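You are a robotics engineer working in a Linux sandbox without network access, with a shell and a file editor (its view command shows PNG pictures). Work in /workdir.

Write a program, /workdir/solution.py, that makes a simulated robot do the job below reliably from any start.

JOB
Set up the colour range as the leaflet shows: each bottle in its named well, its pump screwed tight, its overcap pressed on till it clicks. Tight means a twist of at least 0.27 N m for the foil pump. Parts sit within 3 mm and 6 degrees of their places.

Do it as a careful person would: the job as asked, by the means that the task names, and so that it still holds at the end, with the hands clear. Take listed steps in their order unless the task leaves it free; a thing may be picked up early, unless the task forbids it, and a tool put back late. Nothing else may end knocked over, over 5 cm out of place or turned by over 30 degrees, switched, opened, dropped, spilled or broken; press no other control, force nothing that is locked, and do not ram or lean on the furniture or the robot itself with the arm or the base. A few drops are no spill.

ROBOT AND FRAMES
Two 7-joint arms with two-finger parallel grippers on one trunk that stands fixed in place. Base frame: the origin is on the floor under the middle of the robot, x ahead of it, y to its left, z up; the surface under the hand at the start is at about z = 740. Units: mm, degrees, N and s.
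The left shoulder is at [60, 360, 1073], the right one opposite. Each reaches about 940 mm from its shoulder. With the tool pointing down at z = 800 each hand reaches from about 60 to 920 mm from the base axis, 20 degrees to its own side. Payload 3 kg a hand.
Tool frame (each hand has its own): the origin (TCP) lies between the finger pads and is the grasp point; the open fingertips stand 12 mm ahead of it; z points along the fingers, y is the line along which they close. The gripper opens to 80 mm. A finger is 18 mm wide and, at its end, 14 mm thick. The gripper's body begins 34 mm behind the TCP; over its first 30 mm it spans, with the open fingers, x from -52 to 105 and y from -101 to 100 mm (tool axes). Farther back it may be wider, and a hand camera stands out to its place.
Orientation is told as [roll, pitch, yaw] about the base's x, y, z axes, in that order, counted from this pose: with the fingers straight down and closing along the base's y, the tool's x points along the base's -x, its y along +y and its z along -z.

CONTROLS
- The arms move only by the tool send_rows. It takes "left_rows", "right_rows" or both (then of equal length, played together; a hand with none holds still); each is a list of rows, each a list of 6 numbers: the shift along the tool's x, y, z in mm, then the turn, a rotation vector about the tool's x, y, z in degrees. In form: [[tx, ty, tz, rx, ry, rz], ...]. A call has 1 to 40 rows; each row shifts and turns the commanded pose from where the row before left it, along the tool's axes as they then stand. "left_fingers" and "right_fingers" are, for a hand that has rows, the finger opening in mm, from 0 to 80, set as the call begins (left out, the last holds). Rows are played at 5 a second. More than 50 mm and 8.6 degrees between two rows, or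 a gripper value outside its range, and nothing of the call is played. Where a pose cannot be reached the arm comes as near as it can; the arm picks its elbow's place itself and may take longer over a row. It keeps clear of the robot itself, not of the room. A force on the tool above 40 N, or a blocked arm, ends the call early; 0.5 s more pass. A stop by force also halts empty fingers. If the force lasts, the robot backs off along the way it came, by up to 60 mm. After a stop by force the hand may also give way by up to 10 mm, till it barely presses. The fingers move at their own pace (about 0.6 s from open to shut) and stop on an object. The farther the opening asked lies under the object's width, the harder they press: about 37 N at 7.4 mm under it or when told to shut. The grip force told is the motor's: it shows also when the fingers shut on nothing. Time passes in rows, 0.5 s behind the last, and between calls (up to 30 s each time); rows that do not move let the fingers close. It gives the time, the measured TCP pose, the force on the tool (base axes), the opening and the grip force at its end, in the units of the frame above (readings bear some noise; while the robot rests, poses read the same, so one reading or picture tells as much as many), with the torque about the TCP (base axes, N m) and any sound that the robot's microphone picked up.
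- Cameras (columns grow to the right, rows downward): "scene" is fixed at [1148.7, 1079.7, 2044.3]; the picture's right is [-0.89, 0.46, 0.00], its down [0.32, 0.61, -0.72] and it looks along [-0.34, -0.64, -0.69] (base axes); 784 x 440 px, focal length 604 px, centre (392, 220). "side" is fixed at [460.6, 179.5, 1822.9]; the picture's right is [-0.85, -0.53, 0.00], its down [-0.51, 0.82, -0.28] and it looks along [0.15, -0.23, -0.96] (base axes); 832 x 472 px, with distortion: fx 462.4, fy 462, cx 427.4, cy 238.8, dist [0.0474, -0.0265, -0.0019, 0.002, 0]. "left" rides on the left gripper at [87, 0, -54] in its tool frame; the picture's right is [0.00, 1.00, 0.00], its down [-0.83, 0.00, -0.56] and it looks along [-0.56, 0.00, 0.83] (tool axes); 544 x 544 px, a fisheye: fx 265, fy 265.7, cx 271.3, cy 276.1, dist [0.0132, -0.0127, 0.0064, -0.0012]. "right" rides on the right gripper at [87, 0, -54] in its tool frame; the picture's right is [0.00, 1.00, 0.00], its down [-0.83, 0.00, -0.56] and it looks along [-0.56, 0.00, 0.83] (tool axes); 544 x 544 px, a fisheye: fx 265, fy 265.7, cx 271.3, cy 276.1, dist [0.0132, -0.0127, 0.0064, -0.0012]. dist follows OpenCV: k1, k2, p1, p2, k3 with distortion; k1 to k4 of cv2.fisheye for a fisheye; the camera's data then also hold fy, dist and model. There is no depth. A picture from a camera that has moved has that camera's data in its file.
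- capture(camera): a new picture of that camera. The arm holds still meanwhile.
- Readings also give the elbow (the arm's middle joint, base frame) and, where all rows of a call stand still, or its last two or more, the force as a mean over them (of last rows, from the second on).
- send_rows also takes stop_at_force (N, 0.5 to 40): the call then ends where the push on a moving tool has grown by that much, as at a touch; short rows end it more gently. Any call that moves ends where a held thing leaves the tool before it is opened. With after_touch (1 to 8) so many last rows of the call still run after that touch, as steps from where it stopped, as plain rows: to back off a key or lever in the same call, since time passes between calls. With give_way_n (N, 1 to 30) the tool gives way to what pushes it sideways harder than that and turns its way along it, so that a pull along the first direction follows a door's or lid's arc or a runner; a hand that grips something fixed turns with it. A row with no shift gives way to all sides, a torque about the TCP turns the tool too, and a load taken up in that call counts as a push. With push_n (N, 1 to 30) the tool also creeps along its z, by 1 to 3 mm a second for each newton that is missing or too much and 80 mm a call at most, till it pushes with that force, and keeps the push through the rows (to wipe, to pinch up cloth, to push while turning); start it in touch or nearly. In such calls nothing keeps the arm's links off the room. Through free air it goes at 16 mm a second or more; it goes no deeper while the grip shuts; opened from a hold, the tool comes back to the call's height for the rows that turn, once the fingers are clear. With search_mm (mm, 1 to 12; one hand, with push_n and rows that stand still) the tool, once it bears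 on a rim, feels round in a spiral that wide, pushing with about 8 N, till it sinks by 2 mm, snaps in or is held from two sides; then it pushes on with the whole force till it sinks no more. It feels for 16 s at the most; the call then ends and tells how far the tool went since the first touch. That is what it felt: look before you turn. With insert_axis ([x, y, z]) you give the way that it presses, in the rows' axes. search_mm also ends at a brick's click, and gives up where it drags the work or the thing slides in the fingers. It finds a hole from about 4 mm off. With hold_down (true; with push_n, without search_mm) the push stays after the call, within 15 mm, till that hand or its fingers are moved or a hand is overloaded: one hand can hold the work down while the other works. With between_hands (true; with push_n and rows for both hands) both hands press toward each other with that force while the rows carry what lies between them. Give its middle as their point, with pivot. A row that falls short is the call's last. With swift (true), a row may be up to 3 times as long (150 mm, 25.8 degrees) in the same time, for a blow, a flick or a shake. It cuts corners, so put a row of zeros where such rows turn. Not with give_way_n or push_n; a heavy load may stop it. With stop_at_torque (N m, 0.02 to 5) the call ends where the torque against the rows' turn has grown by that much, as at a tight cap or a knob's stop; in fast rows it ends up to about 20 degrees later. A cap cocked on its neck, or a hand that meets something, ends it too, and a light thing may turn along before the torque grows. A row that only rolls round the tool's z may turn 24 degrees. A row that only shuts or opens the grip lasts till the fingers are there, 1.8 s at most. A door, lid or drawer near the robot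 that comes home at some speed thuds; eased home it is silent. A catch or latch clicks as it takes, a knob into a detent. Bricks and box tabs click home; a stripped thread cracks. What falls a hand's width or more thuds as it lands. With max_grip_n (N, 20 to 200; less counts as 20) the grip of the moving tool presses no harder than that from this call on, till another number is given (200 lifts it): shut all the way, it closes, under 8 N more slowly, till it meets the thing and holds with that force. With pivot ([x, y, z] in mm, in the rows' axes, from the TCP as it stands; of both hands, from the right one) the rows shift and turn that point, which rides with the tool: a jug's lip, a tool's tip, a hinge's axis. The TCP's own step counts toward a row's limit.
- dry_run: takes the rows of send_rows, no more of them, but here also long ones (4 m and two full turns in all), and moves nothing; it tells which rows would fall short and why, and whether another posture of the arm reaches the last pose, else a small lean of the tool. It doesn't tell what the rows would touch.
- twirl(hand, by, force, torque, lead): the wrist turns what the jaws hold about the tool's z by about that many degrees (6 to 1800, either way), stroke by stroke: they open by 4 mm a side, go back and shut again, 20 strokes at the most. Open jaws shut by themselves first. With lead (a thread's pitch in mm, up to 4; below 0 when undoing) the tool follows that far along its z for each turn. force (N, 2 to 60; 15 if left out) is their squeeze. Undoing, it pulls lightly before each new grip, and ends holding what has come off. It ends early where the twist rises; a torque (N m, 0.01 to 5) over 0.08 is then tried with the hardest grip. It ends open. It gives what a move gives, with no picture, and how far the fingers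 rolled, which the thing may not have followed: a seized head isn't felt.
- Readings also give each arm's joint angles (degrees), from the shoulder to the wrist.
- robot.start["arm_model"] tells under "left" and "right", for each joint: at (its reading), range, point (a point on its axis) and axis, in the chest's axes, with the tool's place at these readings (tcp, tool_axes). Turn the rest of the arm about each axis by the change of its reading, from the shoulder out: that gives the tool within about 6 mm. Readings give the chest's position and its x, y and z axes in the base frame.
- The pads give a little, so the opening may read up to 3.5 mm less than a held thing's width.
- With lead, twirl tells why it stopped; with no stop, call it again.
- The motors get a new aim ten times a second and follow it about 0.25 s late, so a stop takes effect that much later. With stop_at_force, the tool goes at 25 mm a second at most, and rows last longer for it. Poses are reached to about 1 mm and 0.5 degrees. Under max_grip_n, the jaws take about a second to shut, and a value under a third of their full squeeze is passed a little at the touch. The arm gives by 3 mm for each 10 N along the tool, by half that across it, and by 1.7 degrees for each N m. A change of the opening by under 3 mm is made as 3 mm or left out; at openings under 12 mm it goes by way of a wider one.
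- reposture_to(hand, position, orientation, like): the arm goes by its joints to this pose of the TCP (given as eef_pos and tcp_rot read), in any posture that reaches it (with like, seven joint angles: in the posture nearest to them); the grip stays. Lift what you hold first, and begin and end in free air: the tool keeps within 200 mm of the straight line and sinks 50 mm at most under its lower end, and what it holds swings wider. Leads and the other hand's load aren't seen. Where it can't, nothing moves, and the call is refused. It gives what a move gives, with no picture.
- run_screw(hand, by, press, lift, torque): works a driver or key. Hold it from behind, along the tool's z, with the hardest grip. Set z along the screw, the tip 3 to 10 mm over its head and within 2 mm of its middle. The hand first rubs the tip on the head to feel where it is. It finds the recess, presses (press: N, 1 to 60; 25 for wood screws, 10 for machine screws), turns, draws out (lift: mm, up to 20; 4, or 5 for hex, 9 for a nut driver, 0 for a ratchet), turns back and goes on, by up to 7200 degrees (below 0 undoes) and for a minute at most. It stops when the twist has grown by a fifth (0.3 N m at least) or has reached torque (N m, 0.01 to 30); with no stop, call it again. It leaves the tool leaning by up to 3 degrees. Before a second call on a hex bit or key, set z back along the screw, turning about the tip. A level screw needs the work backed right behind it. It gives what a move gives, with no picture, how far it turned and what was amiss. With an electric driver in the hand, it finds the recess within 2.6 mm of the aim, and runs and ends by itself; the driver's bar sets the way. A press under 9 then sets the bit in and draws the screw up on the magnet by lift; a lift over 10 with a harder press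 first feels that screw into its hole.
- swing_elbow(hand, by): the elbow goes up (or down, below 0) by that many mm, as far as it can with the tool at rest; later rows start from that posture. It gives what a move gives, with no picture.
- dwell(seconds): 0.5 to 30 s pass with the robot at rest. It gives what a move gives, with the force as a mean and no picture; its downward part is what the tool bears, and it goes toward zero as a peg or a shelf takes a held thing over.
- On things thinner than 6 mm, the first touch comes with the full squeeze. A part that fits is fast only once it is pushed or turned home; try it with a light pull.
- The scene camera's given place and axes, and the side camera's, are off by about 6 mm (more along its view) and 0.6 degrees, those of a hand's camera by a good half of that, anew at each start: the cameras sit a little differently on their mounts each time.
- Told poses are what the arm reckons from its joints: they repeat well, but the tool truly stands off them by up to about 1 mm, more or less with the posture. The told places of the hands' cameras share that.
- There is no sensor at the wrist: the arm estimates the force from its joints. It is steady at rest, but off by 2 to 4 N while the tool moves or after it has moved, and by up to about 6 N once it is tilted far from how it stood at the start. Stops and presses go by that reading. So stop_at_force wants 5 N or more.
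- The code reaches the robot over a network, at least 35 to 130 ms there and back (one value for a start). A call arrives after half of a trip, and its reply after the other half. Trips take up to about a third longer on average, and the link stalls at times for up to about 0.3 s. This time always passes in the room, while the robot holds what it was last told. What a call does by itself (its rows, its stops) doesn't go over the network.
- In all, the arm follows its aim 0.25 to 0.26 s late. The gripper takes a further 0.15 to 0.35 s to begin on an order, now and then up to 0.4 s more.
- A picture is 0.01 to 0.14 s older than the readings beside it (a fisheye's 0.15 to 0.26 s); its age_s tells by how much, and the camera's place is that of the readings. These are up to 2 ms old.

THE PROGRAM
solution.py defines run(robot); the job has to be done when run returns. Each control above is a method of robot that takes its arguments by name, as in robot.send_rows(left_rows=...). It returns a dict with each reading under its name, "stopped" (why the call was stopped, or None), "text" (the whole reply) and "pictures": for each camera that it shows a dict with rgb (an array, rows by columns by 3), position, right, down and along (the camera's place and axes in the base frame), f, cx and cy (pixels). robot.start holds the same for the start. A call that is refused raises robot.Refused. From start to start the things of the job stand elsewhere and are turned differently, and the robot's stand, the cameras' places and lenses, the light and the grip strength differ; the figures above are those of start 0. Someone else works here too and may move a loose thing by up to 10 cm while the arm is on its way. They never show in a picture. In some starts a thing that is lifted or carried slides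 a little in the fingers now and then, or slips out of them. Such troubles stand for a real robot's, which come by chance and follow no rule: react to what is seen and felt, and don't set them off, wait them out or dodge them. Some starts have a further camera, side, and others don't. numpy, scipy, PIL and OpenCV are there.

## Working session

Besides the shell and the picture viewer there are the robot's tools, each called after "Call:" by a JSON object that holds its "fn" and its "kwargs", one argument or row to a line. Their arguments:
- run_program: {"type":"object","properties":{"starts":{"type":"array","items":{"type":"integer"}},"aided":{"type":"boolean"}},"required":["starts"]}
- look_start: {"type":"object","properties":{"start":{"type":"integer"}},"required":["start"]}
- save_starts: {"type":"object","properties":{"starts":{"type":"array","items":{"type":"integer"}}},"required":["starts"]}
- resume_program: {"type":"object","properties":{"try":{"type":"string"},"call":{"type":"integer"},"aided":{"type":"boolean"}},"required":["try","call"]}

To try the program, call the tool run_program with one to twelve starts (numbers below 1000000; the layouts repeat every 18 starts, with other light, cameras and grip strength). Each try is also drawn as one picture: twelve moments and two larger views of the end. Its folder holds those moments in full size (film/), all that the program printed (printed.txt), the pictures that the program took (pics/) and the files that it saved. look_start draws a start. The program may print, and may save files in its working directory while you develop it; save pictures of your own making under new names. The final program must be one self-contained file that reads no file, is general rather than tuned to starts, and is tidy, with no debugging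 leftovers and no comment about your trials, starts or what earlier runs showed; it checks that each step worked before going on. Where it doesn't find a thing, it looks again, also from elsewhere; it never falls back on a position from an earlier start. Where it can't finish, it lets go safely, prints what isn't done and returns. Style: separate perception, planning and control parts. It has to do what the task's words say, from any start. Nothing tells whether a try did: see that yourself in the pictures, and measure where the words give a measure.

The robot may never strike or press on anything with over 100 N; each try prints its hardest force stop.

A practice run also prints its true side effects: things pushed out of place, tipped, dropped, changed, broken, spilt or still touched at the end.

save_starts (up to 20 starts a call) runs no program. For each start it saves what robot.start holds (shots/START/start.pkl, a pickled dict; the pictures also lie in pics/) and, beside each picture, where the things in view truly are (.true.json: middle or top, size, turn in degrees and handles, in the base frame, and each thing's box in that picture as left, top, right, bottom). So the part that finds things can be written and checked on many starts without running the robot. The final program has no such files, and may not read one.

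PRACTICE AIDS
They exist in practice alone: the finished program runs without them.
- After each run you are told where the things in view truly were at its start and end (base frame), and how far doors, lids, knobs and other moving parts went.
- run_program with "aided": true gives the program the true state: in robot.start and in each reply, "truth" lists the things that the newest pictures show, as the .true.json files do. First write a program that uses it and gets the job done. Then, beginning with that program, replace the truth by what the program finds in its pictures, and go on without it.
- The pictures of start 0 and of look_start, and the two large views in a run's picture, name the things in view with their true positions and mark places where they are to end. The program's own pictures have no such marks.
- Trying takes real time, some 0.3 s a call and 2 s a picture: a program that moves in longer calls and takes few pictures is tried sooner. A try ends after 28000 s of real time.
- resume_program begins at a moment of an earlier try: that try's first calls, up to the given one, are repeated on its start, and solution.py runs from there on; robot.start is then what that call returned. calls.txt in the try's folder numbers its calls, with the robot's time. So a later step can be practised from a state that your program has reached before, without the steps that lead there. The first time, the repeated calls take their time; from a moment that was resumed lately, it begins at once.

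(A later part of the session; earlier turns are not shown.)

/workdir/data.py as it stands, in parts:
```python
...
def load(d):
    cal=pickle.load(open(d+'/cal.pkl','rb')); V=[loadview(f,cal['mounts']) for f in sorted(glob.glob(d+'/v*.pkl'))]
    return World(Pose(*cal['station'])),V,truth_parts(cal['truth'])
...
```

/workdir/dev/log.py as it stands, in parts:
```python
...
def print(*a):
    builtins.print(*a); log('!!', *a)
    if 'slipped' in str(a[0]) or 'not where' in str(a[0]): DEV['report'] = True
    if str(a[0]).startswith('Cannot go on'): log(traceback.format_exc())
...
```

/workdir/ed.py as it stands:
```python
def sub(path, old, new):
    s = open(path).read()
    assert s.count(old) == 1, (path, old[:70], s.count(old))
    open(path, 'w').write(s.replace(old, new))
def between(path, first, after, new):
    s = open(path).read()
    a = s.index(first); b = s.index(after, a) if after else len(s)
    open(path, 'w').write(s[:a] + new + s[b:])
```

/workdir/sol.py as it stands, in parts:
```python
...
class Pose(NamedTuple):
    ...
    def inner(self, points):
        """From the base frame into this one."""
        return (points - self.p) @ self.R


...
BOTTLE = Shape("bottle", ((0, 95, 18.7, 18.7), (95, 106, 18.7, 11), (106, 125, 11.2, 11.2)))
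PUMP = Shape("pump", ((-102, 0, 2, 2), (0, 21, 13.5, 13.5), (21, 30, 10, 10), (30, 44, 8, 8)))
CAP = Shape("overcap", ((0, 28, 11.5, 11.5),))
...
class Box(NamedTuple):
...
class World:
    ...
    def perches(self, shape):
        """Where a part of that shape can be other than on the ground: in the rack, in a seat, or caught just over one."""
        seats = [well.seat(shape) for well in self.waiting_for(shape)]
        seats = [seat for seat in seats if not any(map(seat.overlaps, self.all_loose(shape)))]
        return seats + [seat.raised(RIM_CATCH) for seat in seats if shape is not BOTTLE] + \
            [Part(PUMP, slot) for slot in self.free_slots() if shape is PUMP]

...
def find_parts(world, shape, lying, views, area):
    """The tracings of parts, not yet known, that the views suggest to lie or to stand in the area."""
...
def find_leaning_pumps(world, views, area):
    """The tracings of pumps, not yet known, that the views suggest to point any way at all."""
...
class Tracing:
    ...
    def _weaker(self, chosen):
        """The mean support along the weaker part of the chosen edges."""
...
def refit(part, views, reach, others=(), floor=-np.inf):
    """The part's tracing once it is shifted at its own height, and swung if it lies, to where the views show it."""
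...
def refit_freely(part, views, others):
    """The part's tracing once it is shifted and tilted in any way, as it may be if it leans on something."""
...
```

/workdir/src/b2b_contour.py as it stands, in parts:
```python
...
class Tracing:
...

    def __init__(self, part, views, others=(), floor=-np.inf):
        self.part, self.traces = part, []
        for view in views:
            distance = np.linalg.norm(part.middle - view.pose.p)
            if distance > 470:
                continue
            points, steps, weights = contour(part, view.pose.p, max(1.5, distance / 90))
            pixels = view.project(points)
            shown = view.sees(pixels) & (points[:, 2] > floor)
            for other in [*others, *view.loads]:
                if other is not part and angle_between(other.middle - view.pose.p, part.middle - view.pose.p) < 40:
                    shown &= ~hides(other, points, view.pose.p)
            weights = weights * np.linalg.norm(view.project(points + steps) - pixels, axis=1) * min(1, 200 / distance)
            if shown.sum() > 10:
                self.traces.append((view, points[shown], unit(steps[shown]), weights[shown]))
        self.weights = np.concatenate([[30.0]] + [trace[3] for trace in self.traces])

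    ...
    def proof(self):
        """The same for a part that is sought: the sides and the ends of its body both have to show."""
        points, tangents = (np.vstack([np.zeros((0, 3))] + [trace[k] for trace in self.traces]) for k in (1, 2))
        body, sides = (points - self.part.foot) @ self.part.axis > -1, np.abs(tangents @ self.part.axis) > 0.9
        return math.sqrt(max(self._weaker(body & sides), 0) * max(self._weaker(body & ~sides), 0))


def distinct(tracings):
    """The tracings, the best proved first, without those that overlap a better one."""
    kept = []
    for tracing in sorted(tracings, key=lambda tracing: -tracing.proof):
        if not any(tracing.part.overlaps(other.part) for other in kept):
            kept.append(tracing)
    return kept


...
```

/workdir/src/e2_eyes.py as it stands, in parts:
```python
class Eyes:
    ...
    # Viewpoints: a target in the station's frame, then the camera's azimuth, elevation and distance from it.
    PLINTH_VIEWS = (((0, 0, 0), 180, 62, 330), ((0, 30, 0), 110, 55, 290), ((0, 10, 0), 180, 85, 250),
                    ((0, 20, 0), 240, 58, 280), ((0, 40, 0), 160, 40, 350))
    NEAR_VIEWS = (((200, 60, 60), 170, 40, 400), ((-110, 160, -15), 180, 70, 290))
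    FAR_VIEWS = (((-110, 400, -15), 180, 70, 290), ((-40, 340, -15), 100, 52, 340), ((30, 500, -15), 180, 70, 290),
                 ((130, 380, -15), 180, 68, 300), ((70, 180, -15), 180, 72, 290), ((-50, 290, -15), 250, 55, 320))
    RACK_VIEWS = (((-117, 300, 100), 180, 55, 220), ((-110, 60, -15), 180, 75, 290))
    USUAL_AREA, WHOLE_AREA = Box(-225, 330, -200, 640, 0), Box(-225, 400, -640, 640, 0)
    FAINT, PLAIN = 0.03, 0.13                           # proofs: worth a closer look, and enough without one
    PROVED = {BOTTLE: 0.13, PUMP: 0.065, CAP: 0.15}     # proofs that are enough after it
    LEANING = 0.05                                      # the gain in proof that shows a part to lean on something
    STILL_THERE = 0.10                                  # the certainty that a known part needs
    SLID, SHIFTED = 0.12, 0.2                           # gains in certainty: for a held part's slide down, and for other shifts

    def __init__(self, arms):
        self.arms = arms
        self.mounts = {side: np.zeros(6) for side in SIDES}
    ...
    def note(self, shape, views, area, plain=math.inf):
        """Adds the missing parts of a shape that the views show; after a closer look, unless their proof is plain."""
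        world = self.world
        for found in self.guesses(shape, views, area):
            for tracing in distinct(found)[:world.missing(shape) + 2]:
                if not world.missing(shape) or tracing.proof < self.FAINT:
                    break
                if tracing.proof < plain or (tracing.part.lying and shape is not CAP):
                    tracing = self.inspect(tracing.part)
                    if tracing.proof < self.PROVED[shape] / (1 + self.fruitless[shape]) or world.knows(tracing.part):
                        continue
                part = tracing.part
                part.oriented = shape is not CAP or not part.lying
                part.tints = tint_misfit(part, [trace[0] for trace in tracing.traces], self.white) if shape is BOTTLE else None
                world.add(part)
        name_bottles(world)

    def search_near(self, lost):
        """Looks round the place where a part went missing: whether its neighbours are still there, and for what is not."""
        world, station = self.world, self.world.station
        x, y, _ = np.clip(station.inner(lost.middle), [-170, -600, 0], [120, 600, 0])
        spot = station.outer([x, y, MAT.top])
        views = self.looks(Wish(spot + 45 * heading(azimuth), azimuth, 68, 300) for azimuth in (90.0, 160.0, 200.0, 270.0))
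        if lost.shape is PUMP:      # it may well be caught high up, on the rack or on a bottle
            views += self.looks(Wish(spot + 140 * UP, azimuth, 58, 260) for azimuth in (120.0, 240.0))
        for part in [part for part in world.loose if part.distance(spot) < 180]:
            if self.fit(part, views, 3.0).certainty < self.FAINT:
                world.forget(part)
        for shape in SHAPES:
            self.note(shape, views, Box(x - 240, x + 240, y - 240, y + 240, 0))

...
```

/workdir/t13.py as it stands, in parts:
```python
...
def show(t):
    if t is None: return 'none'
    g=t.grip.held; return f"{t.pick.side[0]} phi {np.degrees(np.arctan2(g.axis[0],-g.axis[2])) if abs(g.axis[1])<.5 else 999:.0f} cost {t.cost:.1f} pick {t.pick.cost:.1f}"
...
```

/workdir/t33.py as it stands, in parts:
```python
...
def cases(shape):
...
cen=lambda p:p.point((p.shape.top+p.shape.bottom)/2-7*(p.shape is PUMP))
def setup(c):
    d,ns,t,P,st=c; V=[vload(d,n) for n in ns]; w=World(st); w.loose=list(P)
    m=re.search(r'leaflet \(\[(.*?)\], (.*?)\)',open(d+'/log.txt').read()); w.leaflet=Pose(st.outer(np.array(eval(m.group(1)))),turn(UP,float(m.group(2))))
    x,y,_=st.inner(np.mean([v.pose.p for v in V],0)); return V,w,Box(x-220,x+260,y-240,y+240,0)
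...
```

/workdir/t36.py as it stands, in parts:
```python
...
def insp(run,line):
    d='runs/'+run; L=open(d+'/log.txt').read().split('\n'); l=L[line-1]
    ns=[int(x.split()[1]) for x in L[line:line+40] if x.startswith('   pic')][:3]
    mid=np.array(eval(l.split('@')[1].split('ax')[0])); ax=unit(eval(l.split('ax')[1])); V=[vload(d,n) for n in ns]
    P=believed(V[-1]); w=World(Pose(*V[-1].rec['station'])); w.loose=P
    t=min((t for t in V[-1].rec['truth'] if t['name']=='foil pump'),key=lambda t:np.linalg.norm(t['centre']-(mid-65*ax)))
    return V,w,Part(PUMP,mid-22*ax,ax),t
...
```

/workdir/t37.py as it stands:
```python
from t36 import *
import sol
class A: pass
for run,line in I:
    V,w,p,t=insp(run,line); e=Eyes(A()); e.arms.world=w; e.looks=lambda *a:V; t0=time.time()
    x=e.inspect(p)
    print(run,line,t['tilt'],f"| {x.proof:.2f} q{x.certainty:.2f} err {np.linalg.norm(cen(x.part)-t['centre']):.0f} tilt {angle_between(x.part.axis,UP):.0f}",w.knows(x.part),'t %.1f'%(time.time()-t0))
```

View /workdir/v/a.png

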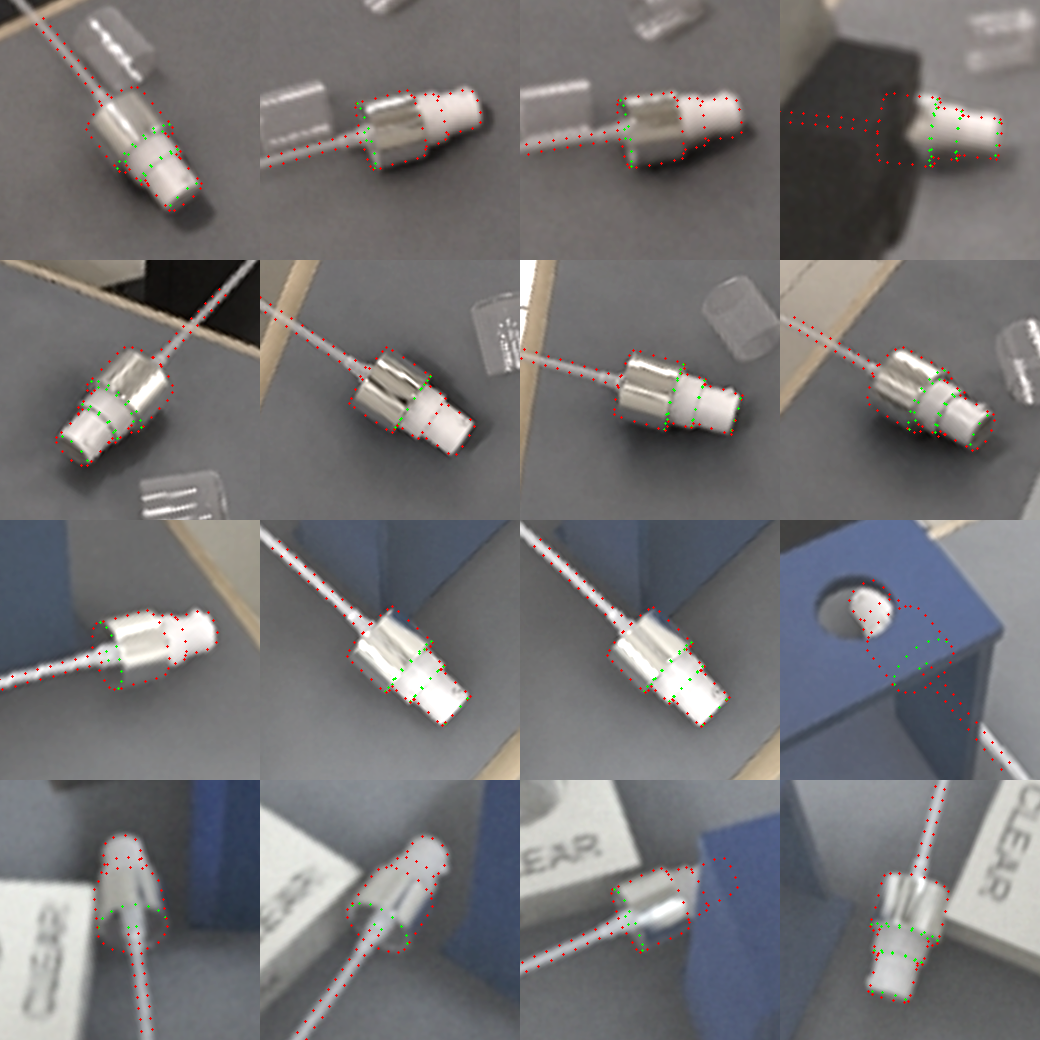

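```bash
cd /workdir; cat > t40.py <<'E'
from t36 import *
def feats(x):
    points,tangents=(np.vstack([np.zeros((0,3))]+[tr[k] for tr in x.traces]) for k in (1,2))
    al=(points-x.part.foot)@x.part.axis; body=al>-1; sides=np.abs(tangents@x.part.axis)>.9
    g=lambda *a:math.sqrt(max(x._weaker(a[0]),0)*max(x._weaker(a[1]),0))
    return np.array([x.proof,x.certainty,x._weaker(body),x._weaker(body&sides),x._weaker(al>20.5),g(body&(al<20.5)&sides,(al>20.5)&(sides|(al>44))),x._weaker(body&(sides|(al>44)))])
rows=[]
k=int(sys.argv[1])
for i,c in list(enumerate(cases(PUMP)))[k::2]:
    V,w,A=setup(c); T=[t for t in V[-1].rec['truth'] if t['name']=='foil pump']
    for x in find_leaning_pumps(w,V,A)+find_parts(w,PUMP,True,V,A)+[refit(p,V,3.,w.parts,p.foot[2]-1) for p in w.perches(PUMP) if p.foot[2]>850 and w.station.inner(p.foot)[0]<-100]:
        if x.traces: rows.append((i,min(np.linalg.norm(cen(x.part)-t['centre']) for t in T),*feats(x)))
for j,(run,line) in list(enumerate(I))[k::2]:
    V,w,p,t=insp(run,line); T=[t for t in V[-1].rec['truth'] if t['name']=='foil pump']; x,y,_=w.station.inner(p.middle); a=refit(p,V,10.,w.parts)
    for x in find_leaning_pumps(w,V,Box(x-50,x+50,y-50,y+50,0))+[a,refit_freely(a.part,V,w.parts)]:
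        if x.traces: rows.append((100+j,min(np.linalg.norm(cen(x.part)-t['centre']) for t in T),*feats(x)))
np.save(f'sv/pf{k}.npy',rows)
E
(python t40.py 0 &); python t40.py 1; sleep 15; python - <<'E'
import numpy as np
np.set_printoptions(precision=2,suppress=True,linewidth=200)
R=np.vstack([np.load(f'sv/pf{k}.npy') for k in (0,1)])
print('proof cert body bodysides head collar*head outline')
for close in (0,1):
    S=R[(R[:,0]>=100)==close]
    for i in sorted(set(S[:,0])):
        T=S[(S[:,0]==i)&(S[:,1]<4)]
        if len(T): print(int(i),T[:,2:].max(0))
    F=S[S[:,1]>25]; print('false',len(F)); print(-np.sort(-F[:,2:],0)[[0,1,3,6,12,20] if not close else [0,1,2]])
E
```

```text
proof cert body bodysides head collar*head outline
0 [0.2  0.2  0.2  0.19 0.18 0.2  0.26]
1 [0.27 0.29 0.29 0.24 0.25 0.26 0.32]
3 [0.14 0.14 0.14 0.14 0.14 0.15 0.19]
4 [0.15 0.35 0.2  0.42 0.29 0.35 0.45]
5 [0.15 0.35 0.2  0.42 0.29 0.35 0.45]
6 [0.02 0.12 0.11 0.31 0.1  0.19 0.23]
7 [0.27 0.29 0.29 0.25 0.27 0.28 0.32]
9 [0.19 0.27 0.21 0.4  0.24 0.34 0.39]
10 [0.   0.23 0.11 0.37 0.23 0.29 0.37]
11 [0.   0.2  0.13 0.44 0.24 0.33 0.4 ]
12 [0.   0.26 0.13 0.37 0.32 0.31 0.42]
16 [0.03 0.27 0.09 0.26 0.16 0.24 0.28]
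17 [0.21 0.21 0.21 0.22 0.2  0.21 0.24]
20 [0.15 0.18 0.18 0.11 0.16 0.18 0.18]
21 [0.08 0.12 0.12 0.04 0.09 0.08 0.1 ]
22 [0.16 0.2  0.2  0.12 0.16 0.15 0.19]
23 [0.18 0.21 0.21 0.22 0.25 0.16 0.28]
false 675
[[0.13 0.14 0.19 0.37 0.26 0.22 0.29]
 [0.13 0.13 0.11 0.35 0.17 0.21 0.26]
 [0.11 0.12 0.11 0.31 0.15 0.18 0.21]
 [0.09 0.1  0.09 0.28 0.11 0.15 0.2 ]
 [0.06 0.09 0.07 0.27 0.09 0.14 0.19]
 [0.03 0.08 0.05 0.26 0.08 0.13 0.16]]
101 [0.24 0.38 0.3  0.59 0.37 0.55 0.59]
102 [0.07 0.16 0.12 0.34 0.2  0.24 0.28]
103 [0.22 0.28 0.23 0.41 0.28 0.38 0.42]
104 [0.27 0.36 0.28 0.5  0.37 0.46 0.5 ]
108 [0.26 0.19 0.27 0.27 0.27 0.29 0.35]
109 [0.31 0.3  0.3  0.33 0.35 0.3  0.43]
110 [0.22 0.26 0.26 0.19 0.3  0.15 0.34]
false 63
[[0.06 0.07 0.05 0.24 0.08 0.15 0.17]
 [0.05 0.07 0.05 0.21 0.06 0.11 0.13]
 [0.04 0.06 0.05 0.21 0.05 0.1  0.12]]
```

```bash
cd /workdir; cat > e1.py <<'E'
from ed import *
f='src/b2b_contour.py'
between(f,'''        """The same for a part that is sought''','''

def distinct''','''        """The same for a part that is sought. Of a plain cylinder, the sides and the ends both have to show."""
        if self.part.shape is PUMP:
            return self.certainty
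        tangents = np.vstack([np.zeros((0, 3))] + [trace[2] for trace in self.traces])
        sides = np.abs(tangents @ self.part.axis) > 0.9
        return math.sqrt(max(self._weaker(sides), 0) * max(self._weaker(~sides), 0))
''')
f='src/e2_eyes.py'
between(f,'''    FAINT, PLAIN =''','''
    def __init__''','''    # The proof that a guess needs to be worth a closer look, to be believed after that, and to be believed without it.
    FAINT, PROVED, PLAIN = {BOTTLE: 0.03, PUMP: 0.06, CAP: 0.03}, {BOTTLE: 0.13, PUMP: 0.12, CAP: 0.15}, 0.13
    LEANING = 0.05                  # the gain in proof that shows a part to lean on something
    STILL_THERE, GONE = 0.10, 0.03  # the certainty that a known part needs from close by, and from afar
    SLID, SHIFTED = 0.12, 0.2       # gains in certainty: for a held part's slide down, and for any other shift
''')
sub(f,"tracing.proof < self.FAINT:","tracing.proof < self.FAINT[shape]:")
sub(f,"certainty < self.FAINT:","certainty < self.GONE:")
sub(f,"self.PROVED[shape] / (1 + self.fruitless[shape])","self.PROVED[shape] / (1 + self.fruitless[shape] / 2)")
E
python e1.py; python build.py dev/log.py; python t37.py | cut -c1-80;  timeout 300 python jobsim.py 4 | sed -E 's/\[[^]]*\]//g'
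```

```text
2531 lines
031_start58 597 47 | 0.03 q0.03 err 93 tilt 90 False t 1.5
031_start58 898 90 | 0.37 q0.37 err 1 tilt 90 False t 1.6
031_start61 337 90 | 0.14 q0.14 err 2 tilt 90 False t 1.6
031_start63 599 90 | 0.24 q0.24 err 2 tilt 90 False t 1.6
031_start66 1235 90 | 0.34 q0.34 err 1 tilt 90 False t 1.6
031_start58 456 0 | 0.02 q0.02 err 111 tilt 90 False t 1.5
031_start63 906 90 | 0.06 q0.06 err 260 tilt 82 False t 1.5
031_start66 546 0 | 0.07 q0.07 err 97 tilt 103 False t 1.7
031_start58 885 20 | 0.20 q0.20 err 0 tilt 20 False t 1.6
031_start63 535 1 | 0.30 q0.30 err 1 tilt 1 False t 1.4
031_start69 601 6 | 0.26 q0.26 err 1 tilt 5 False t 1.3
4 b b b b b p p p RP p p o o o* o o* o RP o* o !!The colour range is set up. rows 2798 calls 396 bad 0 t 36
```

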